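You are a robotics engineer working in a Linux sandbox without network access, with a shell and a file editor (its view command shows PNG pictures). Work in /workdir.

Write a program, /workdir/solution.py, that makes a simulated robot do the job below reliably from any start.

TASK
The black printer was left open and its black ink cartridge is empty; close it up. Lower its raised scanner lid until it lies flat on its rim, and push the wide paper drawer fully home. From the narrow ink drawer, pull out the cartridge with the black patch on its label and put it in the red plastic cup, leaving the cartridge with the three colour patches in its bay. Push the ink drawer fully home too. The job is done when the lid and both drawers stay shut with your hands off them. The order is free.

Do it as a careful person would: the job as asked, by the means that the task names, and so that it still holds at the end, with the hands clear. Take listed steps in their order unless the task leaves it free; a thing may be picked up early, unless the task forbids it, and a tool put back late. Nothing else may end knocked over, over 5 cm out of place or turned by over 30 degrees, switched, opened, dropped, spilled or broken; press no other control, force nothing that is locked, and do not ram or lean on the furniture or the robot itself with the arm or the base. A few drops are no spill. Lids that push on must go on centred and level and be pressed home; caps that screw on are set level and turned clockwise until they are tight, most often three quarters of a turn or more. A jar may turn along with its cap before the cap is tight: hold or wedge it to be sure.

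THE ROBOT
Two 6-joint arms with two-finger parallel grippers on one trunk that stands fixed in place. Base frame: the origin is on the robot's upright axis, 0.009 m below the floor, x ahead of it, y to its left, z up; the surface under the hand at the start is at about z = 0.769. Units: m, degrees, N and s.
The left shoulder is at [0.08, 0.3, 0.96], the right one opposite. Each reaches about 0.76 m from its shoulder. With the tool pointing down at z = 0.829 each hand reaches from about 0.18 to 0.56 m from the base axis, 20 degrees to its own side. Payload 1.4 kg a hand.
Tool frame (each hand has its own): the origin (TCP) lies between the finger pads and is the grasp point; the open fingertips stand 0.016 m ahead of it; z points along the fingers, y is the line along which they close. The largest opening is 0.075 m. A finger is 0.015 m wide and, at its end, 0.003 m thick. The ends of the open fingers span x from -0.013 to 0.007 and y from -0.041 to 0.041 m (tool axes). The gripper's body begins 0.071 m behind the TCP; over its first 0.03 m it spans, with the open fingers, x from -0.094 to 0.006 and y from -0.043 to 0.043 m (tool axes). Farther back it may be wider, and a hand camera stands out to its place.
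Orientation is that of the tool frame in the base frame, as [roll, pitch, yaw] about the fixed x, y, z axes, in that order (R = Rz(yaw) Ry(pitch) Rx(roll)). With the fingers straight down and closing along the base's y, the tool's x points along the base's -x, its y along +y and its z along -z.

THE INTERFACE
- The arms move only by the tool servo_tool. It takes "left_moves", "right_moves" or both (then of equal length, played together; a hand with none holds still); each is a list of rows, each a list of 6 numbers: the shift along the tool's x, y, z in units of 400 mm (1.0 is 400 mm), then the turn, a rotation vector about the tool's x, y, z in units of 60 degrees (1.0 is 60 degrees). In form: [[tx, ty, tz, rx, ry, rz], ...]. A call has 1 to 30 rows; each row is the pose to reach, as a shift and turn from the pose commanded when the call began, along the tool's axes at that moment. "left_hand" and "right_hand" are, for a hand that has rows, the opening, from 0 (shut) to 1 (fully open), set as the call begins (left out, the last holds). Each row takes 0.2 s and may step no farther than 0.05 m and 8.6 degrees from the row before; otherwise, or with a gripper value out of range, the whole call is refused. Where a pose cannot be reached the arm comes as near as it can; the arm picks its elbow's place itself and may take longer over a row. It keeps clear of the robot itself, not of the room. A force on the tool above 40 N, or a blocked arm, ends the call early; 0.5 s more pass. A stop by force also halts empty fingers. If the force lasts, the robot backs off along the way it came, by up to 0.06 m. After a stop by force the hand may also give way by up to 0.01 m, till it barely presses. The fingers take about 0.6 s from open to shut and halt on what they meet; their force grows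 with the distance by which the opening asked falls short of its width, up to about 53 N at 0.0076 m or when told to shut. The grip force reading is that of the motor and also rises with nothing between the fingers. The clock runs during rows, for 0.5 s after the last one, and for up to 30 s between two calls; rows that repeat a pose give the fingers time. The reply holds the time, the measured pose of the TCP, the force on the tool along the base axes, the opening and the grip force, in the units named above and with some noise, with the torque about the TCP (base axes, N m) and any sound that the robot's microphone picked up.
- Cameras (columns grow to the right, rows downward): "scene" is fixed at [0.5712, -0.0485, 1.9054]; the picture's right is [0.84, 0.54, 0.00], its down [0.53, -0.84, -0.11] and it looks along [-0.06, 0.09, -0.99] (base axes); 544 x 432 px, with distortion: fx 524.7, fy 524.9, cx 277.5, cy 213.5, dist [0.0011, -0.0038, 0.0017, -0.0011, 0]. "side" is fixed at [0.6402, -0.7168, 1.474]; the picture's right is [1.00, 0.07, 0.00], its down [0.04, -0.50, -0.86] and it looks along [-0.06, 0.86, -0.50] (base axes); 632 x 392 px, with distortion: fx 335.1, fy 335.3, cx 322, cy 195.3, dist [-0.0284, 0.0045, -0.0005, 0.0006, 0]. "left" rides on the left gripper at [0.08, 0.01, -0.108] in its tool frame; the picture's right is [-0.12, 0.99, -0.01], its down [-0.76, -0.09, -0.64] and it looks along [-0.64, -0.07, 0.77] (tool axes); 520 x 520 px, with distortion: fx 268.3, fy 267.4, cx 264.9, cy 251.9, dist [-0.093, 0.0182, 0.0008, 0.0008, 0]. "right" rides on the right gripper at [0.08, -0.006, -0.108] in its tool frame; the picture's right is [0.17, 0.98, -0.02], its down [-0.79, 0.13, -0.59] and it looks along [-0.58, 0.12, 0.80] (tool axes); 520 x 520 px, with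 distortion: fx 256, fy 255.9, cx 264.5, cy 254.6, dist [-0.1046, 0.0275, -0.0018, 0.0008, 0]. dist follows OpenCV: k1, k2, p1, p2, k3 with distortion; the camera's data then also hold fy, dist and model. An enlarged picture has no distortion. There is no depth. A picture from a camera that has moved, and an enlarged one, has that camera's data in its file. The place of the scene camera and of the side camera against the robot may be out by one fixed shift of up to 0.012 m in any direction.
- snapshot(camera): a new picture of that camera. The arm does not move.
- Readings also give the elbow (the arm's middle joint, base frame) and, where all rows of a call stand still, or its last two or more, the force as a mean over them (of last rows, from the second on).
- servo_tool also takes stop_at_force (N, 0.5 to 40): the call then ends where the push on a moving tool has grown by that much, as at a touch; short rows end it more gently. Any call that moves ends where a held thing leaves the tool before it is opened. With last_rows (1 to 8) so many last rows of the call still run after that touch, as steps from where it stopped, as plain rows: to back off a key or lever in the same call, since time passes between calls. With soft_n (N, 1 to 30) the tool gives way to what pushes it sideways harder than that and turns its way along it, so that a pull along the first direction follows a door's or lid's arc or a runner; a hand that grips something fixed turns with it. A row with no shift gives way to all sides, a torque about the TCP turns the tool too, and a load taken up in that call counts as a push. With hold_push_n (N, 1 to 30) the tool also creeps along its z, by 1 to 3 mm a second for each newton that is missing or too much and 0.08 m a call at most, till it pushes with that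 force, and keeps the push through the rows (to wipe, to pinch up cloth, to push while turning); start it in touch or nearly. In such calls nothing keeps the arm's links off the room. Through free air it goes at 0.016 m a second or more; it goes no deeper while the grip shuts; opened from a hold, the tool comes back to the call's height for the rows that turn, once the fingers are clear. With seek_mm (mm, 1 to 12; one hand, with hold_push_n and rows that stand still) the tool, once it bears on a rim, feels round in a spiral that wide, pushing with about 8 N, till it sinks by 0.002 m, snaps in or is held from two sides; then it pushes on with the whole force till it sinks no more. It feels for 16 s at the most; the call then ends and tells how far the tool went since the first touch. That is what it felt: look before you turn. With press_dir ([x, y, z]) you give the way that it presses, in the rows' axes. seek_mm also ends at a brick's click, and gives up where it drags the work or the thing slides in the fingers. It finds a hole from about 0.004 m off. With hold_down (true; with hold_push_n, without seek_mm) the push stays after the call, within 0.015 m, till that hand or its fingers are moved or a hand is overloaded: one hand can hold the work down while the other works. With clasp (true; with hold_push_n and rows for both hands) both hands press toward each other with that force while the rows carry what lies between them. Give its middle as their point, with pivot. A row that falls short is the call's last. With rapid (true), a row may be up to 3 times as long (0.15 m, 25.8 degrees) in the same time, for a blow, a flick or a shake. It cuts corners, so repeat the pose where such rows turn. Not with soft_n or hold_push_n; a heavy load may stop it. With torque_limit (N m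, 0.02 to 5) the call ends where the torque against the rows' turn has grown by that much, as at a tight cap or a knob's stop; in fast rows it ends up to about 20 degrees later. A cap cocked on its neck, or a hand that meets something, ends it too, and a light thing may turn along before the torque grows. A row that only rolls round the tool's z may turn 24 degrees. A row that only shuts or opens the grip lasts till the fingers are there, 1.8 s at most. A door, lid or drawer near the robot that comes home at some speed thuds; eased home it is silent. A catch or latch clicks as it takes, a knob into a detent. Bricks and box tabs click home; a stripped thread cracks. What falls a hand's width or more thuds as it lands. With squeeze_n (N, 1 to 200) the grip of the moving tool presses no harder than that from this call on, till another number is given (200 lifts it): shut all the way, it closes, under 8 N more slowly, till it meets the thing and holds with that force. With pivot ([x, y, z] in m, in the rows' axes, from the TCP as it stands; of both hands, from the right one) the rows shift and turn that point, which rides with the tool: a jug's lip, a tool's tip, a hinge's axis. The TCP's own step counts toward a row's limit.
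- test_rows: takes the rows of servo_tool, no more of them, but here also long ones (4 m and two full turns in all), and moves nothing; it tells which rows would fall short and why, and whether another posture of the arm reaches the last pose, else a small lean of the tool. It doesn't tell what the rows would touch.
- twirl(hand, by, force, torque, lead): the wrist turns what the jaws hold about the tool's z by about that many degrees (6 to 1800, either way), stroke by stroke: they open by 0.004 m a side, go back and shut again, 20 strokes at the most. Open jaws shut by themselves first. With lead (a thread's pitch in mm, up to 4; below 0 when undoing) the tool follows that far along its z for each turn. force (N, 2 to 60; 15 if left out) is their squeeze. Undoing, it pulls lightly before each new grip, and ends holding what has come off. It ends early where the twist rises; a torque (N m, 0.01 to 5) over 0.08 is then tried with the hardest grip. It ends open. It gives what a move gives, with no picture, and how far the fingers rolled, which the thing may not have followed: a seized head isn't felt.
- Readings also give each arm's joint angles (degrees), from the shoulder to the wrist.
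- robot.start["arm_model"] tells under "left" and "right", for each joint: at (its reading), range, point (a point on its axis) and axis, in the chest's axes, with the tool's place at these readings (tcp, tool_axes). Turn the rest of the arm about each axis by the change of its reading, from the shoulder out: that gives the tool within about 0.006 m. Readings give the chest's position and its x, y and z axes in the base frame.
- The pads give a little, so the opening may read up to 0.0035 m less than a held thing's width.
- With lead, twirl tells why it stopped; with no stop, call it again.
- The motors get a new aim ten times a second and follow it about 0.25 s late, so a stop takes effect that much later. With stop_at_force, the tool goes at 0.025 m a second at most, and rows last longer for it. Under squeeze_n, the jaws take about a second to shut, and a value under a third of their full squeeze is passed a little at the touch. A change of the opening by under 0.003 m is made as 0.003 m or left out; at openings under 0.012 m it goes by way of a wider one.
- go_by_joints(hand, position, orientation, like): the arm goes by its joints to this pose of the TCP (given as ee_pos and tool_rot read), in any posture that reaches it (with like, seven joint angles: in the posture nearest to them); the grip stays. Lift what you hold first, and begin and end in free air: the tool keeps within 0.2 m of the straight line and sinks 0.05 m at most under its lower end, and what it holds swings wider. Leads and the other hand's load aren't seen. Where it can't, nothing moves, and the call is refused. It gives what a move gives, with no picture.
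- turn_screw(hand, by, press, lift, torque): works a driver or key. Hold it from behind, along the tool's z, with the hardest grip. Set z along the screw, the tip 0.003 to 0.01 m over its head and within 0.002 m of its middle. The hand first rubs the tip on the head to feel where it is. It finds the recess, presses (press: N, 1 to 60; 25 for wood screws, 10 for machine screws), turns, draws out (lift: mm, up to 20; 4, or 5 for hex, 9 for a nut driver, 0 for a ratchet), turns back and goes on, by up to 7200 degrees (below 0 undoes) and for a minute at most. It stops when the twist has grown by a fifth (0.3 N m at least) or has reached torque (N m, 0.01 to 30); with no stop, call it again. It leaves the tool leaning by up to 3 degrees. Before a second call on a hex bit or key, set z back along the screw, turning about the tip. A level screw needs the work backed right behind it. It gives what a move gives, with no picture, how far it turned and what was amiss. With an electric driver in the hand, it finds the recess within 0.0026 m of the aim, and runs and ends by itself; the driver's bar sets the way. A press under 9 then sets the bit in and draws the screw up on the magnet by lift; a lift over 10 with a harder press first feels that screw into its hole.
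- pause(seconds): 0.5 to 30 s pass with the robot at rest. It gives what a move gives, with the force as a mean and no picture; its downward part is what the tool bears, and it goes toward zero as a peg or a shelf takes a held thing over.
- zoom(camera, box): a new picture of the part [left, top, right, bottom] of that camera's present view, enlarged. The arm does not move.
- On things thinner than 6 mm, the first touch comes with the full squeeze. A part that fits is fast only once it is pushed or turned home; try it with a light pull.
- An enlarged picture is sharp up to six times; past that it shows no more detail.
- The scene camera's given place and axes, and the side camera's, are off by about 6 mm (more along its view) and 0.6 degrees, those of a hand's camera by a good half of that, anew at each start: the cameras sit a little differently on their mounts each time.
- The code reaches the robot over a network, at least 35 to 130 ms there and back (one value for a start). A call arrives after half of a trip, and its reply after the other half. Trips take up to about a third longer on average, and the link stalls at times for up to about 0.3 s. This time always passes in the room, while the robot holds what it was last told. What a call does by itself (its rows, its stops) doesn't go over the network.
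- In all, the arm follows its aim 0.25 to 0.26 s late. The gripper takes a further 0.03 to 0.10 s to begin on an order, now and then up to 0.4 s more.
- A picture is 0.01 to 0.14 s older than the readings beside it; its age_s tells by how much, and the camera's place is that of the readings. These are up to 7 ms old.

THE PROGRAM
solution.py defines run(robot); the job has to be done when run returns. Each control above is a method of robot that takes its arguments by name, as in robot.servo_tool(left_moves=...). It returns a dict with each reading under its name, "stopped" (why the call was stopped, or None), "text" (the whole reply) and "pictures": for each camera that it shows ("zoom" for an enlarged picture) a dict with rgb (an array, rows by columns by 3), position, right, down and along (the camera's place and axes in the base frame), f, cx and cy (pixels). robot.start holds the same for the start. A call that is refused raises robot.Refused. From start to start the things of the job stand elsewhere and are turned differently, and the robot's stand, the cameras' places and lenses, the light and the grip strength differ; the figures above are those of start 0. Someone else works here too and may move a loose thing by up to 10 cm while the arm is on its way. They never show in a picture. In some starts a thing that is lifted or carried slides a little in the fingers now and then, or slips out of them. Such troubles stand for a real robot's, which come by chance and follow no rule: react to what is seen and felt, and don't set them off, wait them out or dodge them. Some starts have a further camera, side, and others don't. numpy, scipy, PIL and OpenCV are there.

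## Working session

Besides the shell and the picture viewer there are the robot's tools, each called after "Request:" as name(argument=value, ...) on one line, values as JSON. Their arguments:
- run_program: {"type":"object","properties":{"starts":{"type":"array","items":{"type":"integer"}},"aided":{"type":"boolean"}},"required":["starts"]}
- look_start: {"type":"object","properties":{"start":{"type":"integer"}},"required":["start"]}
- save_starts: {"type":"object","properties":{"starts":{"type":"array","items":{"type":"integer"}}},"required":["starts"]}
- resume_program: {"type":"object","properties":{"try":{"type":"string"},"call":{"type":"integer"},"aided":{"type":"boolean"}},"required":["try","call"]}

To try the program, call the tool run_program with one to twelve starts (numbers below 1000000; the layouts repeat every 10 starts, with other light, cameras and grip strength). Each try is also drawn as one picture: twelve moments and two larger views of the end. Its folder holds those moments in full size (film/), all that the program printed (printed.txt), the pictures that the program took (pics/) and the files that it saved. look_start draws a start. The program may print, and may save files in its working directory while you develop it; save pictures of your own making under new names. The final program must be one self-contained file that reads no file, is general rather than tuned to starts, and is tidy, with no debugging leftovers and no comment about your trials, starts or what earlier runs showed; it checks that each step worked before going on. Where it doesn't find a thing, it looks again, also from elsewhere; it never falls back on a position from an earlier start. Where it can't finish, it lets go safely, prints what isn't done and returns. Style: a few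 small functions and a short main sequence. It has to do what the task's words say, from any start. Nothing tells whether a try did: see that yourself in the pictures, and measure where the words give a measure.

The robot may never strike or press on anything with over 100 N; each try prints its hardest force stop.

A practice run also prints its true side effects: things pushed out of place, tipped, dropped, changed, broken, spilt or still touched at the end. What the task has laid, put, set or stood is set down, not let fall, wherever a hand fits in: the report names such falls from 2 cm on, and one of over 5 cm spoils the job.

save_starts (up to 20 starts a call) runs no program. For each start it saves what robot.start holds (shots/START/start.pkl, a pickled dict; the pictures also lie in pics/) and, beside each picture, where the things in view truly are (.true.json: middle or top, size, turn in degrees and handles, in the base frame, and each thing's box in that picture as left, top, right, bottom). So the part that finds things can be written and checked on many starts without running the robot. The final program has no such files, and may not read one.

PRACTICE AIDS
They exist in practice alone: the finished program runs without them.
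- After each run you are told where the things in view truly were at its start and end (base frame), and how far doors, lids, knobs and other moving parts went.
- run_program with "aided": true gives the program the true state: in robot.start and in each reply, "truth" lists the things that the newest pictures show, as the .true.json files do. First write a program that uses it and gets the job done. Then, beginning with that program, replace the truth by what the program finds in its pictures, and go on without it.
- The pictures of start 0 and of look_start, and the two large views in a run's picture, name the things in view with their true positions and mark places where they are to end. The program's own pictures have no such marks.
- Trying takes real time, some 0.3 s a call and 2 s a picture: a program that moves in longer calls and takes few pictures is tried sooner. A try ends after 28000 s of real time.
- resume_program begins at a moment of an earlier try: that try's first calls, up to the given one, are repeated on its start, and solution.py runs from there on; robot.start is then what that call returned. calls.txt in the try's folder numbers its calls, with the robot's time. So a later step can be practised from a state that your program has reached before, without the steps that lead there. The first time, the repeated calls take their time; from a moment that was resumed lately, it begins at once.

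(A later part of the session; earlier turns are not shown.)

```bash
cd /workdir/dev && ls && wc -l src/*.py && cat mk.sh && cat src/10_head.py src/90_run.py
```

```text
beliefs.py
cen.py
common.py
dbg.py
drops.py
e.py
ed.py
f.sh
g.sh
lib.py
lib0.py
lib2.py
meas.py
mk.sh
put.sh
show.py
sl.sh
slips.py
src
src_v13
src_v19
src_v21
src_v24
summ.py
t1.py
t10.py
t11.py
t12.py
t13.py
t13b.py
t14.py
t2.py
t20.py
t21.py
t22.py
t23.py
t24.py
t25.py
t26.py
t27.py
t28.py
t29.py
t3.py
t30.py
t31.py
t32.py
t33.py
t4.py
t5.py
t6.py
t7.py
t8.py
t9.py
vis0.py
   73 src/10_head.py
  319 src/20_vision.py
   94 src/30_cup.py
  161 src/40_kin.py
  211 src/50_arm.py
  159 src/60_survey.py
   78 src/70_push.py
  203 src/80_cartridge.py
   28 src/90_run.py
 1326 total
cd /workdir/dev; cat src/*.py > lib.py; cat lib.py dbg.py > ../solution.py; python3 -m py_compile ../solution.py; wc -l lib.py
"""Close up the printer: black cartridge into the cup, both drawers home, lid down.

The printer is found in a fixed camera and then measured again by the camera of
each hand that works on it, which also gives the error of that arm's readings.
Lengths are in m, angles in degrees, forces in N.
"""
import contextlib
import copy
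import itertools

import cv2
import numpy as np
from scipy.ndimage import map_coordinates, uniform_filter1d
from scipy.optimize import least_squares
from scipy.spatial.transform import Rotation

UP = np.array([0.0, 0.0, 1.0])
ROUGH_DESK_Z = 0.765

# The printer's shape. Its frame lies on the desk under the middle of its front:
# u runs into the printer, v to the left of one who faces it, z up.
BAYS_V = (-0.1416, -0.1722)
INK_V, INK_TRAVEL = -0.157, 0.1
CARTRIDGE_U = 0.053  # with the ink drawer shut
CARTRIDGE_TOP = 0.066
CARTRIDGE = np.array([0.052, 0.022, 0.046])
LABEL = (0.046, 0.0203)
PATCH = (0.0101, 0.0158)
PATCH_U = 0.0144
PAPER_U, PAPER_WIDTH, PAPER_Z = 0.0082, 0.216, 0.0185  # with the paper drawer shut
DISPLAY_CORNERS = [(-0.0336, -0.116, 0.1008), (-0.0065, -0.116, 0.113),
                   (-0.0065, -0.0505, 0.113), (-0.0336, -0.0505, 0.1008)]
PANEL_U = -0.042  # the key panel's front edge, which overhangs beside the ink drawer
HINGE = np.array([0.322, 0.0, 0.135])
LID_LENGTH, LID_HALF_WIDTH, LID_TOP = 0.322, 0.192, 0.005
LID_TRAVEL = 70.0
LID_REACH = 0.3  # from the hinge to where the lid is pressed
DRAWER_FRONTS = {"ink": (-0.002, 0.0, 0.058), "paper": (-0.011, 0.0, 0.016)}
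PUSH_STRIPS_V = {"ink": [(-0.168, -0.156)], "paper": [(-0.102, -0.09), (0.09, 0.102)], "lid": [(-0.16, 0.16)]}
CROWDED_DESK = ((-0.01, -1.0, -1.0), (1.0, -0.2, 0.12))  # beside the printer, where only the fingers may go

CUP_RADIUS, CUP_FOOT_RADIUS, CUP_HEIGHT = 0.038, 0.0255, 0.069

# A finger's outer edge on the camera's side, in the tool frame, with the hand shut.
FINGER_OUTLINE = np.array([(0.0065, 0.0005, 0.016), (0.0065, 0.003, 0.016), (0.0065, 0.0036, 0.013),
                           (0.0065, 0.0079, -0.0116), (0.0065, 0.0182, -0.036)])


class Trouble(Exception):
    """A step cannot be done."""


def unit(v):
    return v / np.linalg.norm(v, axis=-1, keepdims=True)


def turn(vector):
    """Rotation matrix of a rotation vector in degrees."""
    return Rotation.from_rotvec(vector, degrees=True).as_matrix()


def turn_vector(matrix):
    return Rotation.from_matrix(matrix).as_rotvec(degrees=True)


def heading(v):
    return np.degrees(np.arctan2(v[1], v[0]))


def grid(*axes):
    """All combinations of the given values, one to a row."""
    return np.array(list(itertools.product(*axes)), float)



# ---------------------------------------------------------------- the job

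def attempt(room, step, *details, tries=3):
    """Do a step; after trouble, back off and try again. Tells whether it worked."""
    for _ in range(tries):
        try:
            step(room, *details)
            return True
        except Trouble as trouble:
            print(step.__name__.replace("_", " "), *details, "-", trouble)
            back_off(room)
    return False


def run(robot):
    room = Room(robot)
    ready = attempt(room, take_stock)
    in_cup = ready and attempt(room, move_cartridge, tries=5)
    hands_free = ready and (not room.carrier() or attempt(room, set_down))
    done = {"black cartridge in the cup": in_cup,
            "ink drawer shut": in_cup and attempt(room, shut, "ink"),
            "paper drawer shut": hands_free and attempt(room, shut, "paper"),
            "lid shut": hands_free and attempt(room, shut, "lid"),
            "hands clear": not ready or attempt(room, park)}
    missing = [name for name, worked in done.items() if not worked]
    print("Not done: " + ", ".join(missing) if missing else "The printer is closed up and the cartridge is in the cup.")
```

```bash
cd /workdir/dev && cat src/80_cartridge.py
```

```text
# ---------------------------------------------------------------- taking the cartridge

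GRASP_OPENING = 0.029
GRASP_DEPTH = 0.0105


class Hold:
    """How a hand takes the cartridge: the tool's tilt, and the fingertip ahead of its middle and under its top.

    size is the cartridge's along the hand's heading, between the fingers and upward.
    """

    def __init__(self, tilt, ahead=0.0, depth=GRASP_DEPTH, size=CARTRIDGE):
        self.tilt, self.ahead, self.size = tilt, ahead, size
        self.middle = (-ahead, 0, depth - size[2] / 2) @ tool_axes(0, tilt)  # from the fingertip, in tool axes
        self.swing = 90 * (size[2] == min(size))  # that turns a narrow side of it down

    def fits(self, opening):
        return abs(opening + 0.001 - self.size[1]) < 0.003

    def pose(self, underside, yaw, tilt):
        """Fingertip and tool axes that put the cartridge over a point, with its lowest edge at that height."""
        swing, axes = np.radians(tilt - self.tilt), tool_axes(yaw, tilt)
        drop = (abs(np.sin(swing)) * self.size[0] + abs(np.cos(swing)) * self.size[2]) / 2
        return underside + np.multiply.outer(drop, UP) - axes @ self.middle, axes


def over_bay(printer, hold, height, back=0.0, aside=0.0):
    underside = printer.point(printer.label() + printer.lift + (-back, aside, height - CARTRIDGE[2]))
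    return hold.pose(underside, heading(printer.axes[:, 0]), hold.tilt)


def plan_pull(room, arm):
    """Cost and hold of the easiest way for an arm to pull the cartridge, as near its middle as may be."""
    holds = [Hold(*x) for x in grid(range(40, 59), np.arange(-0.014, 0.005, 0.002))]
    postures = [[reach_for(arm.base, *over_bay(room.printer, hold, height, aside=0.002)) for hold in holds]
                for height in (0, 0.06)]
    low, high = room.strain(arm, np.array(postures), hand_balls(GRASP_OPENING))
    unusual = [((hold.tilt - 48) / 12) ** 2 + 80 * abs(hold.ahead - 0.004) for hold in holds]
    costs = low + high + 5 * np.maximum(low - 0.6, 0) + unusual
    return costs.min(), holds[costs.argmin()]


def plan_release(room, arm, hold, spot, cup=None):
    """Cost, heading and tilt of the easiest way for an arm to lower the cartridge to a spot, narrow side down."""
    def cost(x):
        postures = np.array([reach_for(arm.base, *hold.pose(spot + h * UP, *x.T)) for h in (0.08, 0)])
        strains = strain(room.printer, cup, arm.base, postures, hand_balls(hold.size[1]))
        return strains.max(axis=0) + (postures[1, :, 4] / 150) ** 2 + abs(abs(x[:, 1] - hold.tilt) - hold.swing) / 25

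    least, angles = plan(cost, (-150, -45), (150, 65))
    return least, *angles


def grip(arm, hold):
    arm.move(opening=0, rest=4)
    if not hold.fits(arm.opening):
        raise Trouble("the cartridge is not between the fingers")


def sight_cartridge(room, arm):
    sight_printer(room, arm)
    if not room.printer.seated:
        lift = lift_in_bay(arm.view(), room.printer)
        if lift is None:
            raise Trouble("the hand does not see the cartridge")
        room.printer.lift = lift


def straddle(room, arm, hold):
    """Bring the open fingers down on both sides of the black cartridge in its bay."""
    printer = room.printer
    outward = np.sign(BAYS_V[printer.black_bay] - INK_V)
    back = max(printer.label()[0] + hold.ahead - PANEL_U + 0.014, 0.004)
    travel(room, arm, reach_for(arm.base, *over_bay(printer, hold, 0.09, back + 0.02)), opening=GRASP_OPENING, rest=3)
    sight_cartridge(room, arm)
    arm.slide(*over_bay(printer, hold, 0.035 + 0.002 * (hold.tilt - 40), back, 0.001 * outward), rest=2)
    sight_cartridge(room, arm)
    # The inner finger enters midway between the cartridges, and moves over as its thicker part follows.
    for height, aside, tolerance in np.array([(28, 1, 3), (18, 1, 1.5), (9, 1.5, 2.5), (0, 2.8, 2.5)]) / 1000:
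        arm.slide(*over_bay(printer, hold, height, back * height / 0.028, aside * outward), 0.03)
        if arm.lag()[2] > 0.007:
            raise Trouble("the fingers do not get down beside the cartridge")
        arm.settle(tolerance)


def pull_cartridge(room):
    """Grip the black cartridge across its width and draw it up out of its bay."""
    printer = room.printer
    options = [(*plan_pull(room, arm), arm) for arm in room.able_arms()]
    _, hold, arm = min(options, key=lambda o: o[0] + plan_release(room, o[2], o[1], room.cup.seat)[0])
    straddle(room, arm, hold)
    grip(arm, hold)
    printer.seated, low = False, arm.tip()[2]
    for height in np.arange(0.012, 0.13, 0.01):
        arm.slide(*over_bay(printer, hold, height), 0.03)
        if arm.tip()[2] > low + 0.042:
            break
    else:
        raise Trouble("the cartridge does not come out")
    arm.hold = hold
    arm.slide(*over_bay(printer, hold, 0.075, 0.003, -0.002), 0.04)


def pick_up(room, spot, yaw, size):
    """Lift the cartridge from where it lies on the desk."""
    options = []
    for arm, quarter, tilt in itertools.product(room.able_arms(), range(4), range(-36, 46, 9)):
        ahead = np.sign(10 - tilt) * 0.012 * (size[2] == min(size))  # toward the end that will be swung up
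        hold = Hold(tilt, ahead, 0.015, size[[1, 0, 2]] if quarter % 2 else size)
        opening = min(hold.size[1] + 0.024, FULL_OPENING)
        poses = [hold.pose(spot + height * UP, yaw + 90 * quarter, tilt) for height in (0.09, 0.04, 0.02, 0)]
        postures = np.array([reach_for(arm.base, *pose) for pose in poses])
        cost = room.strain(arm, postures, hand_balls(opening, tips=True)).max()
        if cost < 1.5:
            cost += 200 * hold.size[1] + plan_release(room, arm, hold, room.cup.seat)[0]
            options.append((cost, arm, hold, opening, postures))
    if not options:
        raise Trouble("no hand gets at the fallen cartridge")
    _, arm, hold, opening, postures = min(options, key=lambda option: option[0])
    travel(room, arm, postures[0], opening=opening)
    arm.move(postures[1:], 0.03, rest=2)
    arm.move([arm.joints()])
    grip(arm, hold)
    arm.move(postures[::-1], 0.05)
    if np.linalg.norm(arm.lag()) > 0.025:
        raise Trouble("the cartridge does not come up")
    arm.hold = hold


# ---------------------------------------------------------------- putting it in the cup

def sight_cup(room, arm):
    """Find the cup under the hand, and how the cartridge has slid in the fingers. Tells whether the cup has stayed."""
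    view, hold, expected = arm.view(), arm.hold, room.cup
    room.cup = cup_in(view, room.printer.origin[2], expected.size) or find_cup(room)
    tool = arm.pose()[1]
    axes = tool @ tool_axes(0, hold.tilt).T
    hold.middle += shift_against_cup(view, arm.tip() + tool @ hold.middle, axes, hold.size) @ tool
    return np.linalg.norm(room.cup.rim - expected.rim) < 0.025


def hover_over_cup(room, arm):
    """Carry the cartridge over the cup, wherever that stands by now. Gives the hand's heading and tilt."""
    for _ in range(5):
        cost, *angles = plan_release(room, arm, arm.hold, room.cup.seat)
        if cost > 2.5:
            raise Trouble("the cup is out of reach")
        travel(room, arm, reach_for(arm.base, *arm.hold.pose(room.cup.rim + 0.04 * UP, *angles)), speed=0.1, rest=3)
        if sight_cup(room, arm):
            return angles
    raise Trouble("the cup does not stay in one place")


def lower_and_let_go(arm, spot, angles):
    """Lower the cartridge to a spot, or until it rests on something, open the fingers and rise."""
    hold = arm.hold
    for height in (0.036, 0.027, 0.017, 0.008, 0):
        arm.slide(*hold.pose(spot + height * UP, *angles), 0.03)
        if arm.lag()[2] > 0.005:
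            break
    arm.hold, width = None, arm.opening
    arm.move([arm.joints()], opening=width + 0.009, rest=3)
    if arm.opening < width + 0.006:  # the fingers are wedged in the cup and would lift it
        arm.move(opening=width + 0.002, rest=3)
    arm.slide(*hold.pose(spot + 0.06 * UP, *angles), rest=2)


def put_in_cup(room, arm):
    angles = hover_over_cup(room, arm)
    for height in (0.054, 0.045, 0.039):
        arm.slide(*arm.hold.pose(room.cup.seat - arm.lag() * (1, 1, 0) + height * UP, *angles), 0.04, rest=2)
        if not sight_cup(room, arm):
            raise Trouble("the cup has been moved")
    lower_and_let_go(arm, room.cup.seat - arm.lag() * (1, 1, 0), angles)


def move_cartridge(room):
    """Get the black cartridge into the cup, from its bay or from wherever it has come to be."""
    if room.carrier():
        room.cup = find_cup(room)
    elif room.printer.seated or bay_is_filled(room):
        pull_cartridge(room)
    elif cup_is_filled(room):
        return
    else:
        pick_up(room, *find_fallen(room))
    put_in_cup(room, room.carrier())
    if not cup_is_filled(room):
        raise Trouble("the cartridge is not in the cup")


def set_down(room):
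    """Stand a cartridge that is still held on the desk beside the ink drawer."""
    arm = room.carrier()
    spots = room.printer.point(grid((-0.08, -0.13), (-0.26, -0.31, -0.36), (0,)))
    options = [(*plan_release(room, arm, arm.hold, spot, room.cup), spot)
               for spot in spots if np.linalg.norm(spot - room.cup.foot) > 0.055]
    _, *angles, spot = min(options, key=lambda option: option[0])
    travel(room, arm, reach_for(arm.base, *arm.hold.pose(spot + 0.09 * UP, *angles)), speed=0.1)
    lower_and_let_go(arm, spot, angles)
```

```bash
cd /workdir/dev && cat src/40_kin.py src/50_arm.py
```

```text
# ---------------------------------------------------------------- the arms' geometry

ARM_BASES = {"left": np.array([0.06, 0.3, 0.96]), "right": np.array([0.06, -0.3, 0.96])}
SHOULDER_OUT, UPPER_ARM, FOREARM, WRIST = 0.02, 0.264, 0.2523, 0.074
FOREARM_BEND = np.radians(13.77)
WRIST_TO_TCP = np.array([0.0441, 0.0, 0.1666])
JOINT_LOW = np.array([-140, -88, 20, -88, -88, -118])
JOINT_HIGH = np.array([140, 118, 172, 88, 88, 118])
JOINT_STIFFNESS = np.array([80, 80, 80, 12, 10, 10])  # N m / rad
JOINT_DRAG = np.array([0.2, 0.7, 0.5, 0.45, 0.3, 0.3])  # by which a moving joint trails its aim
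ERROR_SPREAD = np.array([1, 1, 1, 2.5, 2.5, 2.5, 0.01, 0.01, 0.014])  # of the joints' readings and the base's place
HAND_CAMERA, CLEAR_SIGHT = np.array([0.082, 0.0, -0.107]), np.array([-0.33, 0.0, 0.944])
TIP = np.array([0.0, 0.0, 0.016])
FULL_OPENING = 0.075
# Boxes as seen from an arm's base, with y outward.
TRUNK = ((-0.125, -0.727, -0.13), (0.123, 0.127, -0.062))
PARKED_ARM = ((-0.21, -0.67, 0.0), (0.21, -0.53, 0.42))


def tool_axes(yaw, tilt, roll=0):
    """Fingers down, then leaning by tilt so that they point toward yaw, and rolled about themselves."""
    angles = np.stack(np.broadcast_arrays(yaw, 180 - np.asarray(tilt), roll), -1)
    return Rotation.from_euler("ZYZ", angles.reshape(-1, 3), degrees=True).as_matrix().reshape(*angles.shape, 3)


def skeleton(base, joints):
    """Shoulder, elbow, both wrist joints and the tool's axes for joint angles of shape (..., 6)."""
    q = np.moveaxis(np.radians(joints), -1, 0)[..., None]
    out = np.cos(q[0]) * (1, 0, 0) + np.sin(q[0]) * (0, 1, 0)

    def lean(angle):
        return out * np.sin(angle) + UP * np.cos(angle)

    pitch = q[1] + q[2] + q[3]
    links = [base + SHOULDER_OUT * out, UPPER_ARM * lean(q[1]),
             FOREARM * lean(q[1] + q[2] - FOREARM_BEND), WRIST * lean(pitch)]
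    z = lean(pitch) * np.cos(q[4]) + np.cross(UP, out) * np.sin(q[4])
    x = lean(pitch + np.pi / 2)
    x = x * np.cos(q[5]) + np.cross(z, x) * np.sin(q[5])
    return (*np.cumsum(links, axis=0), np.stack([x, np.cross(z, x), z], -1))


def forward(base, joints):
    *_, wrist, axes = skeleton(base, joints)
    return wrist + axes @ WRIST_TO_TCP, axes


def inverse(base, place, axes):
    """Joint angles for tool poses; where these are too far, the elbow's angle is out of its range."""
    wrist = place - axes @ WRIST_TO_TCP - base
    out = unit(wrist * (1, 1, 0))
    x, y, z = np.moveaxis(axes, -1, 0)
    dip = np.arctan2(-z[..., 2], np.sum(z * out, -1))
    back = out * np.sin(dip)[..., None] + UP * np.cos(dip)[..., None]
    r = np.sum(wrist * out, -1) - SHOULDER_OUT - WRIST * np.cos(dip)
    h = wrist[..., 2] + WRIST * np.sin(dip)
    span = np.clip(np.hypot(r, h), 0.02, UPPER_ARM + FOREARM - 1e-6)
    lift = np.arctan2(r, h) - np.arccos((UPPER_ARM ** 2 + span ** 2 - FOREARM ** 2) / (2 * UPPER_ARM * span))
    bend = np.arccos((span ** 2 - UPPER_ARM ** 2 - FOREARM ** 2) / (2 * UPPER_ARM * FOREARM)) + FOREARM_BEND
    bend = bend - 5 * abs(np.hypot(r, h) - span)
    return np.degrees(np.stack([np.arctan2(out[..., 1], out[..., 0]), lift, bend, dip + np.pi / 2 - lift - bend,
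                                np.arcsin(np.clip(np.cross(out, z)[..., 2], -1, 1)),
                                np.arctan2(np.sum(y * back, -1), -np.sum(x * back, -1))], -1))


def fingertip(base, joints):
    place, axes = forward(base, joints)
    return place + axes @ TIP


def reach_for(base, tip, axes):
    return inverse(base, tip - axes @ TIP, axes)


def give(base, joints, force):
    """By how many degrees the joints give when the fingertip pushes with a force."""
    tips = fingertip(base, joints[..., None, :] + np.vstack([np.zeros(6), np.degrees(1e-4) * np.eye(6)]))
    return np.degrees((tips[..., 1:, :] - tips[..., :1, :]) @ force / 1e-4 / JOINT_STIFFNESS)


def joint_room(joints):
    """Degrees left until a joint is at its end or the wrist over the base; negative for a pose out of reach."""
    wrist_out = skeleton(np.zeros(3), joints * (0, 1, 1, 1, 1, 1))[3][..., 0]
    return np.minimum(np.minimum(joints - JOINT_LOW, JOINT_HIGH - joints).min(axis=-1), 600 * (wrist_out - 0.05))


def hand_balls(opening, tips=False, load=False):
    """Balls (x, y, z, radius) in the tool frame that cover the hand, and if asked its tips and a held cartridge."""
    balls = [(0.088, y, -0.116, 0.02) for y in (-0.01, 0.01)] + [(x, 0, -0.122, 0.012) for x in (0.01, 0.035, 0.06)]
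    balls += [(-0.044, 0, z, 0.032) for z in (-0.11, -0.14, -0.167)]
    balls += [(x, y, -0.088, 0.012) for x, y in grid((-0.083, -0.044, -0.005), (-0.034, 0, 0.034))]
    sections = [(-0.006, -0.022), (-0.014, -0.03), (-0.029, -0.043), (-0.044, -0.06), (-0.056, -0.08), (-0.066, -0.096)]
    for z, back in sections + tips * [(0.016, -0.003), (0.005, -0.013)]:
        outside = opening / 2 + np.interp(z, (-0.05, -0.012, 0.016), (0.024, 0.008, 0.003))
        balls += [(x, y, z, 0) for x, y in grid((back, back / 2, 0.007), (-outside, 0, outside))]
    return np.array(balls + load * [(x, 0, z, 0.016) for x, z in ((0.017, 0.03), (0, 0.052), (-0.018, 0.037))])


def outside(*beyond):
    """Signed distance from a body, given how far a point lies beyond each of its bounds."""
    return np.linalg.norm(np.maximum(beyond, 0), axis=0) + np.minimum(np.max(beyond, axis=0), 0)


def box_distance(points, box):
    return outside(*np.moveaxis(np.maximum(np.array(box[0]) - points, points - np.array(box[1])), -1, 0))


def post_distance(points, top, radius):
    return outside(np.linalg.norm((points - top)[..., :2], axis=-1) - radius, points[..., 2] - top[2])


def lid_distance(local, angle):
    """Distance from the lid together with the space under it."""
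    u, v, z = np.moveaxis((local - HINGE) @ turn([0, angle, 0]), -1, 0)
    return outside(z - LID_TOP, np.hypot(u, z) - LID_LENGTH, abs(v) - LID_HALF_WIDTH)


def clearance(printer, cup, base, joints, balls):
    """How far the hand and forearm stay from the desk, printer, cup and robot in each posture."""
    _, elbow, knuckle, wrist, axes = skeleton(base, joints)
    hand = wrist[..., None, :] + (balls[:, :3] + WRIST_TO_TCP) @ np.swapaxes(axes, -1, -2)
    back = unit(np.cross(wrist - knuckle, np.cross(UP, wrist - base)))
    arm = [elbow + t * (knuckle - elbow) for t in (0.4, 0.6, 0.8, 1)] + [wrist + 0.055 * back]
    points = np.concatenate([hand, np.stack(arm, -2)], -2)
    radii = np.r_[balls[:, 3], np.full(len(arm), 0.038)]
    local = printer.local(points)
    boxes = [((0, -0.197, 0), (0.35, 0.197, 0.13)),
             ((PANEL_U, -0.124, 0.087), (0, 0.124, 0.1)),
             ((-0.03, -0.124, 0.087), (0, 0.124, 0.115)),
             ((-0.014 - printer.ink, -0.189, 0), (0, -0.125, 0.044)),
             ((-0.002 - printer.ink, -0.189, 0), (0.003 - printer.ink, -0.125, 0.073)),
             printer.label(BAYS_V[1 - printer.black_bay]) + ((-0.026, 0, -0.046), (0.026, 0, 0)),
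             ((-0.011 - printer.paper, -0.12, 0), (0, 0.12, 0.026)),
             ((-0.026 - printer.paper, -0.072, 0), (0, 0.072, 0.026))]
    own = (points - base) * (1, np.sign(base[1]), 1)
    distances = [box_distance(local, box) for box in boxes]
    distances += [lid_distance(local, printer.lid), local[..., 2], box_distance(local, CROWDED_DESK) + (radii == 0),
                  box_distance(own, TRUNK), box_distance(own, PARKED_ARM), post_distance(own, 0.05 * UP, 0.07)]
    if cup is not None:
        distances.append(post_distance(points, cup.rim, cup.radius + 0.005))
    return (np.min(distances, axis=0) - radii).min(axis=-1)


def strain(printer, cup, base, joints, balls):
    """How cramped each posture is: near 0 with room to spare, over 1 where it will not do."""
    tight = -clearance(printer, cup, base, joints, balls) / 0.01, (2 - joint_room(joints)) / 8
    return sum(np.exp(np.minimum(t, 0)) + 3 * np.maximum(t, 0) for t in tight)


def plan(cost, low, high):
    """The least cost and its parameters between low and high, by a narrowing random search."""
    low, high = np.array(low, float), np.array(high, float)
    random = np.random.default_rng(0)
    tries = random.uniform(low, high, (120 * len(low), len(low)))
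    for spread in (0.15, 0.1, 0.06, 0.03, 0.015, 0):
        costs = cost(tries)
        best = tries[np.argsort(costs)[:10]]
        noise = random.normal(0, spread, (4 * len(low), *best.shape)) * (high - low)
        tries = np.vstack([best, *np.clip(best + noise, low, high)])
    return costs.min(), best[0]


# ---------------------------------------------------------------- moving

PARK = np.array([0.0, -42.0, 106.0, 70.0, 0.0, 0.0])
LOOKOUT = np.array([0.0, -30.0, 120.0, 35.0, 0.0, 0.0])


def in_steps(base, waypoints, speed):
    """Postures after the first waypoint, one for each row of a move at a speed in m/s."""
    path = []
    for start, end in zip(waypoints, waypoints[1:]):
        place, axes = forward(base, np.linspace(start, end, 21))
        shift = np.linalg.norm(np.diff(place, axis=0), axis=1).max()
        angle = np.linalg.norm(turn_vector(axes[1:] @ np.swapaxes(axes[:-1], 1, 2)), axis=1).max()
        path += list(np.linspace(start, end, int(20 * max(shift / 0.2, angle / 36) / speed) + 2)[1:])
    return path


class Arm:
    """One arm, steered in true joint angles through servo_tool."""

    def __init__(self, robot, side, pair):
        self.robot, self.side, self.pair = robot, side, pair
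        self.base = ARM_BASES[side]  # in the frame in which the fixed camera places things
        self.offsets = np.zeros(6)  # true joint angles less those read
        self.mount = np.zeros(3)  # the camera's true place less the given one
        self.sightings = []
        self.clicked = self.gripping = False
        self.hold = None  # how it carries the cartridge
        self.restart(robot.start)
        view, (place, axes) = View(robot.start["pictures"][side]), self.pose()
        self.camera_place, self.camera_axes = (view.place - place) @ axes, axes.T @ view.axes

    def read(self, reply):
        axes = Rotation.from_euler("xyz", reply[self.side + "_tool_rot"], degrees=True).as_matrix()
        self.reading = inverse(ARM_BASES[self.side], np.array(reply[self.side + "_ee_pos"]), axes)
        self.opening = reply[self.side + "_grip_width"]
        self.clicked |= "click" in reply["text"]

    def restart(self, reply):
        """Go on from where the arm stands, as the robot does with both arms after a stop."""
        self.read(reply)
        self.goal, self.aim = self.joints(), self.reading
        self.lead, self.give = np.zeros((2, 6))  # aimed beyond the goal, for friction and for a push

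    def joints(self):
        return self.reading + self.offsets

    def pose(self):
        return forward(self.base, self.joints())

    def tip(self):
        return fingertip(self.base, self.joints())

    def parked(self):
        return abs(self.goal - PARK).max() < 8

    def lag(self):
        """From the fingertip's goal to where it is."""
        return self.tip() - fingertip(self.base, self.goal)

    def move(self, waypoints=(), speed=0.18, rest=1, opening=None, push=(0, 0, 0)):
        """Go through postures, ending with a push of the fingertip, then stand still for some rows."""
        goals = in_steps(self.base, [self.goal, *waypoints], speed) or [self.goal]
        aims = []
        for goal, extra in zip(goals, np.linspace(self.give, give(self.base, goals[-1], push), len(goals) + 1)[1:]):
            self.lead = np.clip(self.lead + 15 * (goal - self.goal), -JOINT_DRAG, JOINT_DRAG)
            self.goal, self.give = goal, extra
            aims.append(goal - self.offsets + self.lead + extra)
        self.send(aims, rest, opening)

    def send(self, aims, rest=1, opening=None):
        aims = np.array(in_steps(self.base, [self.aim, *aims], 0.22) + rest * aims[-1:])
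        grip = {}
        if opening is not None:
            grip, self.gripping = {self.side + "_hand": min(opening / FULL_OPENING, 1)}, opening == 0
        for part in np.split(aims, range(30, len(aims), 30)):
            (from_place, from_axes), (place, axes) = forward(self.base, self.aim), forward(self.base, part)
            rows = np.c_[(place - from_place) @ from_axes / 0.4, turn_vector(from_axes.T @ axes) / 60]
            try:
                reply = self.robot.servo_tool(**{self.side + "_moves": rows.tolist()}, **grip)
            except self.robot.Refused as refusal:
                raise Trouble(f"a move was refused: {refusal}") from refusal
            self.read(reply)
            self.aim = part[-1]
            stopped = reply["stopped"] or "out of reach" in reply["text"]
            for arm in self.pair if stopped else ():
                arm.restart(reply)
            if self.hold and not self.hold.fits(self.opening):
                self.hold = None
                raise Trouble("the cartridge has slipped out of the fingers")
            if stopped:
                raise Trouble(reply["stopped"] or "a pose is out of reach")

    def settle(self, tolerance, tries=5):
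        """Correct the aim until the fingertip is at its goal."""
        for _ in range(tries):
            if np.linalg.norm(self.lag()) < tolerance:
                return
            miss = self.goal - self.joints()
            pull = np.clip(self.lead + miss, -2.5, 2.5)
            self.lead = np.where(abs(miss) < 0.07, self.lead, np.where(pull * miss > 0, pull, miss - 0.5 * pull))
            self.send([self.goal - self.offsets + self.lead])

    def slide(self, tip, axes, speed=0.06, **options):
        """Move the fingertip in a straight line."""
        start = fingertip(self.base, self.goal)
        tips = np.linspace(start, tip, int(np.linalg.norm(tip - start) / 0.02) + 2)[1:]
        self.move(reach_for(self.base, tips, axes), speed, **options)

    def view(self):
        """A picture from this hand, set where its camera is known to be."""
        view = take_picture(self.robot, self.side)
        read_axes = view.axes @ self.camera_axes.T
        self.reading = inverse(ARM_BASES[self.side], view.place - read_axes @ self.camera_place, read_axes)
        place, axes = self.pose()
        view.place, view.axes = place + axes @ (self.camera_place + self.mount), axes @ self.camera_axes
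        return view

    def learn(self, place, axes):
        """Fit the joints' offsets and the base to a sighting of the hand's pose and, loosely, to earlier ones."""
        self.sightings.append((self.reading, place, axes))
        readings, places, turns = map(np.array, zip(*self.sightings))
        slack = np.r_[np.full(len(places) - 1, 0.003), 0.0002][:, None]

        def misses(y):
            offsets, shift = np.split(y * ERROR_SPREAD, [6])
            place, axes = forward(ARM_BASES[self.side] + shift, readings + offsets)
            twists = turn_vector(axes @ np.swapaxes(turns, 1, 2))
            return np.r_[((place - places) / slack).ravel(), twists.ravel() / 0.6, y]

        offsets, shift = np.split(least_squares(misses, np.zeros(9)).x * ERROR_SPREAD, [6])
        self.goal, self.offsets, self.base = self.goal + offsets - self.offsets, offsets, ARM_BASES[self.side] + shift


class Room:
    """What is known about the robot and the things on the desk."""

    def __init__(self, robot):
        self.robot = robot
        self.arms = []
        self.arms += [Arm(robot, side, self.arms) for side in ARM_BASES]
        self.cameras = [name for name in ("scene", "side") if name in robot.start["pictures"]]
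        self.printer = self.cup = None
        self.before = {}  # the fixed cameras' views before anything is touched

    def able_arms(self):
        """The arms whose errors are known."""
        return [arm for arm in self.arms if arm.sightings]

    def carrier(self):
        return next((arm for arm in self.arms if arm.hold), None)

    def view(self, camera, box=None):
        return take_picture(self.robot, camera, box)

    def strain(self, arm, joints, balls):
        return strain(self.printer, self.cup, arm.base, joints, balls)


def route(room, arm, start, goal):
    """Cost and postures of a way between two postures, with a detour where the straight one comes near to something."""
    balls = hand_balls(arm.opening, tips=True, load=bool(arm.hold))
    ends = np.array([start, goal])
    free_at_ends = clearance(room.printer, room.cup, arm.base, ends, balls)[:, None, None]

    def cost(detours):
        via = ends.mean(axis=0) + detours
        path = np.concatenate([np.linspace(end, via, 13)[1:] for end in ends])
        away = np.linalg.norm(fingertip(arm.base, path) - fingertip(arm.base, ends)[:, None, None], axis=-1)
        wanted = np.minimum((free_at_ends - 0.003 + 0.15 * away).min(axis=0), 0.028)
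        lack = np.maximum(wanted - clearance(room.printer, room.cup, arm.base, path, balls), 0).max(axis=0)
        cramp = np.maximum(min(5, *joint_room(ends)) - joint_room(path).min(axis=0), 0)
        return lack / 0.01 + cramp + np.linalg.norm(detours, axis=-1) / 300

    if cost(np.zeros((1, 6)))[0] < 0.1:
        return 0, [goal]
    least, detour = plan(cost, np.full(6, -45), np.full(6, 45))
    return least, [ends.mean(axis=0) + detour, goal]


def travel(room, arm, goal, **options):
    """Move an arm to a posture through free air, by way of its park if need be, after parking the other one."""
    if goal is not PARK:
        park(room, but=arm)
    legs = [route(room, arm, arm.goal, goal)]
    if legs[0][0] > 0.8 and goal is not PARK:
        legs = [route(room, arm, arm.goal, PARK), route(room, arm, PARK, goal)]
    if max(cost for cost, _ in legs) > 1.5:
        raise Trouble(f"the {arm.side} arm has no free way")
    arm.move([posture for _, postures in legs for posture in postures], **options)


def park(room, but=None):
    for arm in room.arms:
        if arm is not but and not arm.parked():
            travel(room, arm, PARK)


def back_off(room):
    """Let go of what is not lifted, draw the hands back along their fingers and park them."""
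    for arm in room.arms:
        if not arm.parked():
            with contextlib.suppress(Trouble):
                arm.move([arm.joints()], opening=arm.opening + 0.008 if arm.gripping and not arm.hold else None, rest=3)
                axes = arm.pose()[1]
                arm.slide(arm.tip() + 0.06 * (UP if arm.hold else -axes[:, 2]), axes)
    if room.printer:
        with contextlib.suppress(Trouble):
            park(room)
```

```bash
cd /workdir/dev && cat src/60_survey.py src/70_push.py src/30_cup.py
```

```text
# ---------------------------------------------------------------- taking stock

PRINTER_FRONT = grid((-0.11, 0.01), (-0.2, 0.13), (0.02, 0.11))


def park_and_calibrate(arm):
    """Draw the arm back, and find its camera's place from the fingers against a bright background."""
    if not arm.parked():
        arm.move([inverse(arm.base, arm.pose()[0] + (-0.02, 0, 0.08), tool_axes(0, 5))], rest=0)
    for swing, raised in ((0, 20), (0, 45), (25, 35), (-25, 35)):
        arm.move([LOOKOUT + (swing, 0, 0, -raised, 0, 0)], rest=3)
        shift = camera_shift(arm.view(), *arm.pose(), arm.opening)
        if shift is not None:
            arm.mount = shift
            break
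    arm.move([PARK], opening=GRASP_OPENING)


def overviews(room):
    """Pictures of the desk from the fixed cameras and then, if more are asked for, from the idle hands."""
    yield from ((camera, room.view(camera)) for camera in room.cameras)
    for arm in filter(Arm.parked, room.arms):
        for swing in (0, 35, -35):
            arm.move([LOOKOUT + (swing, 0, 0, 0, 0, 0)], rest=3)
            yield arm.side, room.view(arm.side)
        arm.move([PARK])


def fit_printer(view, printer):
    """Measure a roughly placed printer in an enlarged picture; tells whether it fits."""
    slack, ahead = (0.01, 0.01, 0.01, 0.02), printer.axes[:, 0]
    printer.origin, printer.axes, printer.ink, printer.paper, _ = fit_front(
        view, printer, printer.origin, printer.axes, slack, (0.01, 0.006, 0.003))
    printer.black_bay, printer.patch_ends = read_labels(view, printer)
    fits = []
    for more in np.arange(0.06, 0.105, 0.004) - printer.ink:
        guess = printer.with_gap("ink", printer.ink + more).with_gap("paper", printer.paper + more)
        fits.append(fit_front(view, guess, printer.origin + more * ahead, printer.axes, slack, (0.003, 0.001)))
    printer.origin, printer.axes, printer.ink, printer.paper, met = max(fits, key=lambda fit: sum(fit[-1]))
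    return min(met) > 0.5


def find_printer(room):
    for camera, view in overviews(room):
        with contextlib.suppress(Trouble):
            printer = printer_in(view)
            if fit_printer(room.view(camera, view.box(printer.point(PRINTER_FRONT))), printer):
                return printer
    raise Trouble("the printer is not found")


def cup_views(room):
    """The cup as each fixed view shows it, with the enlarged picture."""
    desk_z = room.printer.origin[2]
    for camera, view in overviews(room):
        cup = cup_in(view, desk_z)
        if cup:
            view = room.view(camera, view.box(Cup(cup.foot, 2).edges()[:, 0]))
            yield cup_in(view, desk_z) or cup, view
    raise Trouble("the cup is not seen")


def find_cup(room):
    return next(cup_views(room))[0]


def cup_is_filled(room):
    park(room)
    for room.cup, view in cup_views(room):
        filled = is_filled(view, room.cup)
        if filled is not None:
            return filled


def bay_is_filled(room):
    """Whether the black cartridge stands in its bay, at any height. Measures the ink drawer anew."""
    printer = room.printer
    view = room.view("scene", room.before["scene"].box(printer.point(PRINTER_FRONT)))
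    slack = (0.001, 0.01, 0.01, 0.01)
    *_, ink, _, met = fit_front(view, printer, printer.origin, printer.axes, slack, (0.01, 0.005, 0.002))
    printer.ink = ink if min(met[0], met[2]) > 0.5 else INK_TRAVEL
    return lift_in_bay(view, printer) is not None


def find_fallen(room):
    """Spot, heading and size of the cartridge where it lies on the desk."""
    printer = room.printer

    def free(spots):
        u, v, _ = np.moveaxis(printer.local(spots), -1, 0)
        return ((u < -printer.ink - 0.01) | (abs(v) > 0.195)) & (spots[..., 0] > 0.19)

    for camera in room.cameras:
        fallen = fallen_in(room.view(camera), room.before[camera], printer.point((-0.1, -0.3, 0)), free)
        if fallen:
            return fallen
    raise Trouble("the fallen cartridge is not found")


def sight_printer(room, arm):
    """Learn from the hand's picture of the printer where the hand truly is."""
    printer, view = room.printer, arm.view()
    origin, axes = (printer.origin, printer.axes) if arm.sightings else printer_near(view, printer)
    slack = (0.05, 1.5 if arm.sightings else 10, 0.001, 0.001)
    origin, axes, ink, _, met = fit_front(view, printer, origin, axes, slack, (0.009, 0.005, 0.003) * 3 + (0.001,))
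    if min(met[1:3]) < 0.45 or max(met[0], met[3]) < 0.45:
        raise Trouble(f"the {arm.side} hand does not see the printer")
    printer.ink = ink
    place, tool = arm.pose()
    arm.learn(printer.point((place - origin) @ axes), printer.axes @ axes.T @ tool)


def plan_look(room, arm, target, aside=0, tilt=25):
    """Cost and posture in which the hand's camera sees a point clear of the fingers."""
    yaw = heading(room.printer.axes[:, 0]) + aside

    def posture(x):
        axes = tool_axes(yaw + x[..., 0], tilt + x[..., 1], x[..., 2])
        return inverse(arm.base, target - axes @ HAND_CAMERA - x[..., 3:] * (axes @ CLEAR_SIGHT), axes)

    def cost(x):
        unusual = np.sum(((x - (0, 0, 0, 0.24)) / (90, 40, 60, 0.2)) ** 2, axis=1)
        return 4 * room.strain(arm, posture(x), hand_balls(arm.opening, tips=True) + (0, 0, 0, 0.01)) + unusual

    least, best = plan(cost, (-45, -15, -20, 0.21), (45, 20, 20, 0.34))
    return least, posture(best)


def looks(room, arms, target, tilt=25):
    """Bring the arms in turn to postures that see a point of the printer from several sides."""
    for arm, aside in itertools.product(arms, (0, 25, -25)):
        cost, posture = plan_look(room, arm, room.printer.point(target), aside, tilt)
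        if cost < 1.5:
            travel(room, arm, posture, rest=3)
            yield arm


def take_stock(room):
    """Find the printer and the cup, and let each arm that gets near enough see the printer, to learn its errors."""
    for arm in room.arms:
        park_and_calibrate(arm)
    room.before = {camera: room.view(camera) for camera in room.cameras}
    room.printer = find_printer(room)
    room.cup = find_cup(room)
    for arm in looks(room, room.arms, room.printer.label(-0.11)):
        with contextlib.suppress(Trouble):
            sight_printer(room, arm)
    if not room.able_arms():
        raise Trouble("neither hand sees the printer")


def find_lid(room):
    for arm in looks(room, room.able_arms()[::-1], (-0.04, 0, 0.26), tilt=100):
        angle = lid_angle(arm.view(), room.printer)
        if angle is not None:
            return angle
    raise Trouble("the lid's edge is not seen")


# ---------------------------------------------------------------- shutting the lid and drawers

LEAD_IN = {"ink": 0.022, "paper": 0.018, "lid": 0.03}
MOST_PUSH = 30


def push_posture(printer, base, part, x, gap):
    """The posture that pushes a part at a gap; x holds v, the tool's angles at home and their change till open."""
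    angles = x[..., 1:4] + np.clip(gap / max(printer.gap(part), 0.05), 0, 1) * x[..., 4:7]
    axes = tool_axes(heading(printer.axes[:, 0]) + angles[..., 0], angles[..., 1], angles[..., 2])
    return reach_for(base, printer.push_spot(part, x[..., 0], gap)[0], axes)


def plan_push(room, arm, part, strip):
    """Cost and parameters of the easiest way for an arm to shut a part with its closed fingers."""
    printer, full = room.printer, room.printer.gap(part)
    way = printer.push_spot(part, 0, 0)[1]
    ahead = 0.02 if part == "lid" else 0.005  # the pushed part itself may come this much nearer

    def cost(x):
        strains = []
        for gap in (full + LEAD_IN[part], full, full / 2, 0):
            joints = push_posture(printer, arm.base, part, x, gap)
            state = printer.with_gap(part, np.clip(gap - ahead, -0.005, full))
            strains.append(strain(state, room.cup, arm.base, joints, hand_balls(0)))
        pressing = give(arm.base, joints, 20 * way)
        return (np.max(strains, axis=0) + np.maximum(3 - joint_room(joints + pressing), 0) / 20
                + np.sum((pressing / 70) ** 2, axis=1) + np.sum((x[:, 4:] / 130) ** 2, axis=1) + (x[:, 3] / 600) ** 2)

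    return plan(cost, (strip[0], -60, 10, -140, -30, -35, -35), (strip[1], 60, 75, 140, 30, 35, 35))


def press_home(printer, arm, part, x):
    """Follow a part with the fingertip, pushing as hard as it resists, until it clicks.

    Gives the gap left and the last force.
    """
    gaps = np.arange(-0.04, printer.gap(part) + 0.08, 0.01)
    spots, ways = map(np.array, zip(*(printer.push_spot(part, x[0], gap) for gap in gaps)))
    asked, force = printer.gap(part) + LEAD_IN[part], 0.0
    for _ in range(80):
        gap = np.interp(0, np.sum((arm.tip() - spots) * ways, axis=1), gaps)
        arm.clicked &= gap < 0.02
        if arm.clicked or force == MOST_PUSH or gap < -0.015:
            break
        way = printer.push_spot(part, 0, gap)[1]
        softness = (fingertip(arm.base, arm.joints() + give(arm.base, arm.joints(), way)) - arm.tip()) @ way
        force = np.clip(force + np.clip(0.8 * (gap - asked) / softness, -10, 2.5), 0, MOST_PUSH)
        near_an_end = gap < 0.035 or gap > printer.gap(part) - 0.01
        asked = gap - (0.007 if near_an_end else 0.018)
        arm.move([push_posture(printer, arm.base, part, x, asked)], 0.02 if near_an_end else 0.05, push=force * way)
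    return gap, force


def shut(room, part):
    """Push "ink", "paper" or "lid" home and back off."""
    if part == "ink" and bay_is_filled(room):
        raise Trouble("the black cartridge is still in its bay")
    if part == "lid":
        room.printer.lid = find_lid(room)
    room.cup = cup_in(room.view("scene"), room.printer.origin[2]) or room.cup
    options = [(*plan_push(room, arm, part, strip), arm) for arm in room.able_arms() for strip in PUSH_STRIPS_V[part]]
    cost, x, arm = min(options, key=lambda option: option[0])
    if cost > 1.6:
        raise Trouble("no arm reaches it")
    printer = room.printer
    start = push_posture(printer, arm.base, part, x, printer.gap(part) + LEAD_IN[part])
    travel(room, arm, start, speed=0.12, opening=0)
    arm.settle(0.002)
    gap, force = press_home(printer, arm, part, x)
    home = arm.clicked or (-0.006 < gap < 0.003 and force > 15)
    if home or gap > 0:
        room.printer = printer.with_gap(part, 0 if home else gap)
    arm.move([push_posture(printer, arm.base, part, x, gap + back) for back in (0, 0.035)], 0.06)
    if not home:
        raise Trouble("it did not click home")


# ---------------------------------------------------------------- finding the cup and a fallen cartridge

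class Cup:
    """A cone that stands at foot; size is its width against the usual one."""

    def __init__(self, foot, size=1.0):
        self.foot, self.size = foot, size
        self.rim = foot + CUP_HEIGHT * UP
        self.seat = self.rim - (0.12 * size - 0.091) * UP  # just over where the cartridge's underside meets its wall
        self.radius = CUP_RADIUS * size

    def edges(self):
        """The circles of its rim and foot."""
        out = turn(np.outer(range(0, 360, 6), UP))[:, 0]
        points = np.vstack([self.rim + self.radius * out, self.foot + CUP_FOOT_RADIUS * self.size * out[::2]])
        out = np.vstack([out, out[::2]])
        return np.stack([points, np.cross(UP, out), unit((self.rim + self.foot) / 2 - points)], axis=1)


def fit_cup(view, cup, spread):
    """Refine a cup by its outline in a picture; also gives the share of the outline that is met."""
    hull = cv2.convexHull(view.project(cup.edges()[:, 0]).astype(np.float32), returnPoints=False).ravel()

    def moved(x):
        return Cup(cup.foot + x[:3], cup.size + x[3])

    x, met = fit_outline(view, view.rgb[..., 0] - view.rgb[..., 1], lambda x: moved(x).edges()[hull],
                         spread, (0.02, 0.01, 0.004, 0.002))
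    return moved(x), share(met, 36)


def redness(view):
    return np.maximum(view.rgb[..., 0] - 1.6 * view.rgb[..., 1], 0)


def red_mask(view):
    red, green, blue = np.moveaxis(view.rgb, 2, 0)
    return cv2.medianBlur(((red > 2.5 * green + 12) & (red > blue)).astype(np.uint8), 3)


def cup_in(view, desk_z, size=None):
    """The cup as a picture shows it, or None. Its distance follows from its size, if given, or the desk's height."""
    _, _, stats, middles = cv2.connectedComponentsWithStats(red_mask(view))
    for k in [k + 1 for k in np.argsort(-stats[1:, 4])[:3] if stats[k + 1, 4] > 100]:
        cup = Cup(view.on_level(middles[k], desk_z + 0.045)[0] - 0.045 * UP, size or 1)
        for _ in range(2):
            cup, met = fit_cup(view, cup, (0.03, 0.03, 0.015, 0.001) if size else (0.03, 0.03, 0.0005, 0.1))
        if met > 0.5 and abs(cup.size - 1) < 0.2 and abs(cup.foot[2] - desk_z) < 0.025:
            return cup
    return None


def is_filled(view, cup):
    """Whether something that is not red lies in the cup; None where its rim is hidden."""
    out = turn(np.outer(range(0, 360, 6), UP))[:, 0] * cup.radius
    pixels = view.project(cup.rim + np.multiply.outer((0.93, 0.55, 0.4, 0.25), out))
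    red = sample(redness(view), pixels) > 5
    return None if red[0].mean() < 0.8 else bool(red[1:].mean() < 0.65)


def shift_against_cup(view, middle, axes, size):
    """How far a held cartridge is from its expected middle, where both its sides show against the cup's red."""
    faces = np.vstack([np.eye(3), -np.eye(3)])
    seen = faces @ ((view.place - middle) @ axes) > abs(faces) @ size / 2
    edges = np.array([((a + b + t * np.cross(a, b)) * size / 2, np.cross(a, b), a + b)
                      for a in faces[seen] for b in faces[~seen] if a @ b == 0 for t in np.linspace(-0.9, 0.9, 30)])
    shift, met = fit_outline(view, redness(view), lambda x: placed(edges, middle + x, axes),
                             (0.005, 0.005, 0.005), (0.014, 0.007, 0.003, 0.001))
    sides = edges[met == 1, 2, 1]
    return shift * all(np.sum(sides == side) > 2 for side in (-1, 0, 1))


def fallen_in(view, before, around, free):
    """Spot on the desk, heading and size of the outline, new in a view, that is most like the cartridge's; or None.

    It is sought around a point, at the spots for which free(spots) holds.
    """
    change = np.log(view.rgb + 15) - np.log(before.rgb + 15)
    change[cv2.dilate(red_mask(view) | red_mask(before), np.ones((5, 5))) > 0] = 0
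    plane = 0.002 * grid(range(-150, 150), range(-150, 150), (0,)).reshape(300, 300, 3)
    matches = []
    for yaw, size in itertools.product(range(0, 180, 6), (CARTRIDGE, CARTRIDGE[[0, 2, 1]])):
        spots = around + plane @ turn(yaw * UP).T
        image = cv2.remap(change, view.project(spots + size[2] * UP).astype(np.float32), None, cv2.INTER_LINEAR)
        half, score = np.rint(size[:2] / 0.004).astype(int), 1.0 * free(spots)
        for axis in (0, 1):
            step = np.tanh((np.roll(image, 1, axis) - np.roll(image, -1, axis)) / 0.2)
            sharp = np.linalg.norm(uniform_filter1d(step, 2 * half[1 - axis] - 1, 1 - axis), axis=2)
            score *= (np.roll(sharp, half[axis], axis) * np.roll(sharp, -half[axis], axis)) ** 0.25
        matches.append((score.max(), spots.reshape(-1, 3)[score.argmax()], yaw, size))
    score, *match = max(matches, key=lambda match: match[0])
    return match if score > 0.6 else None
```

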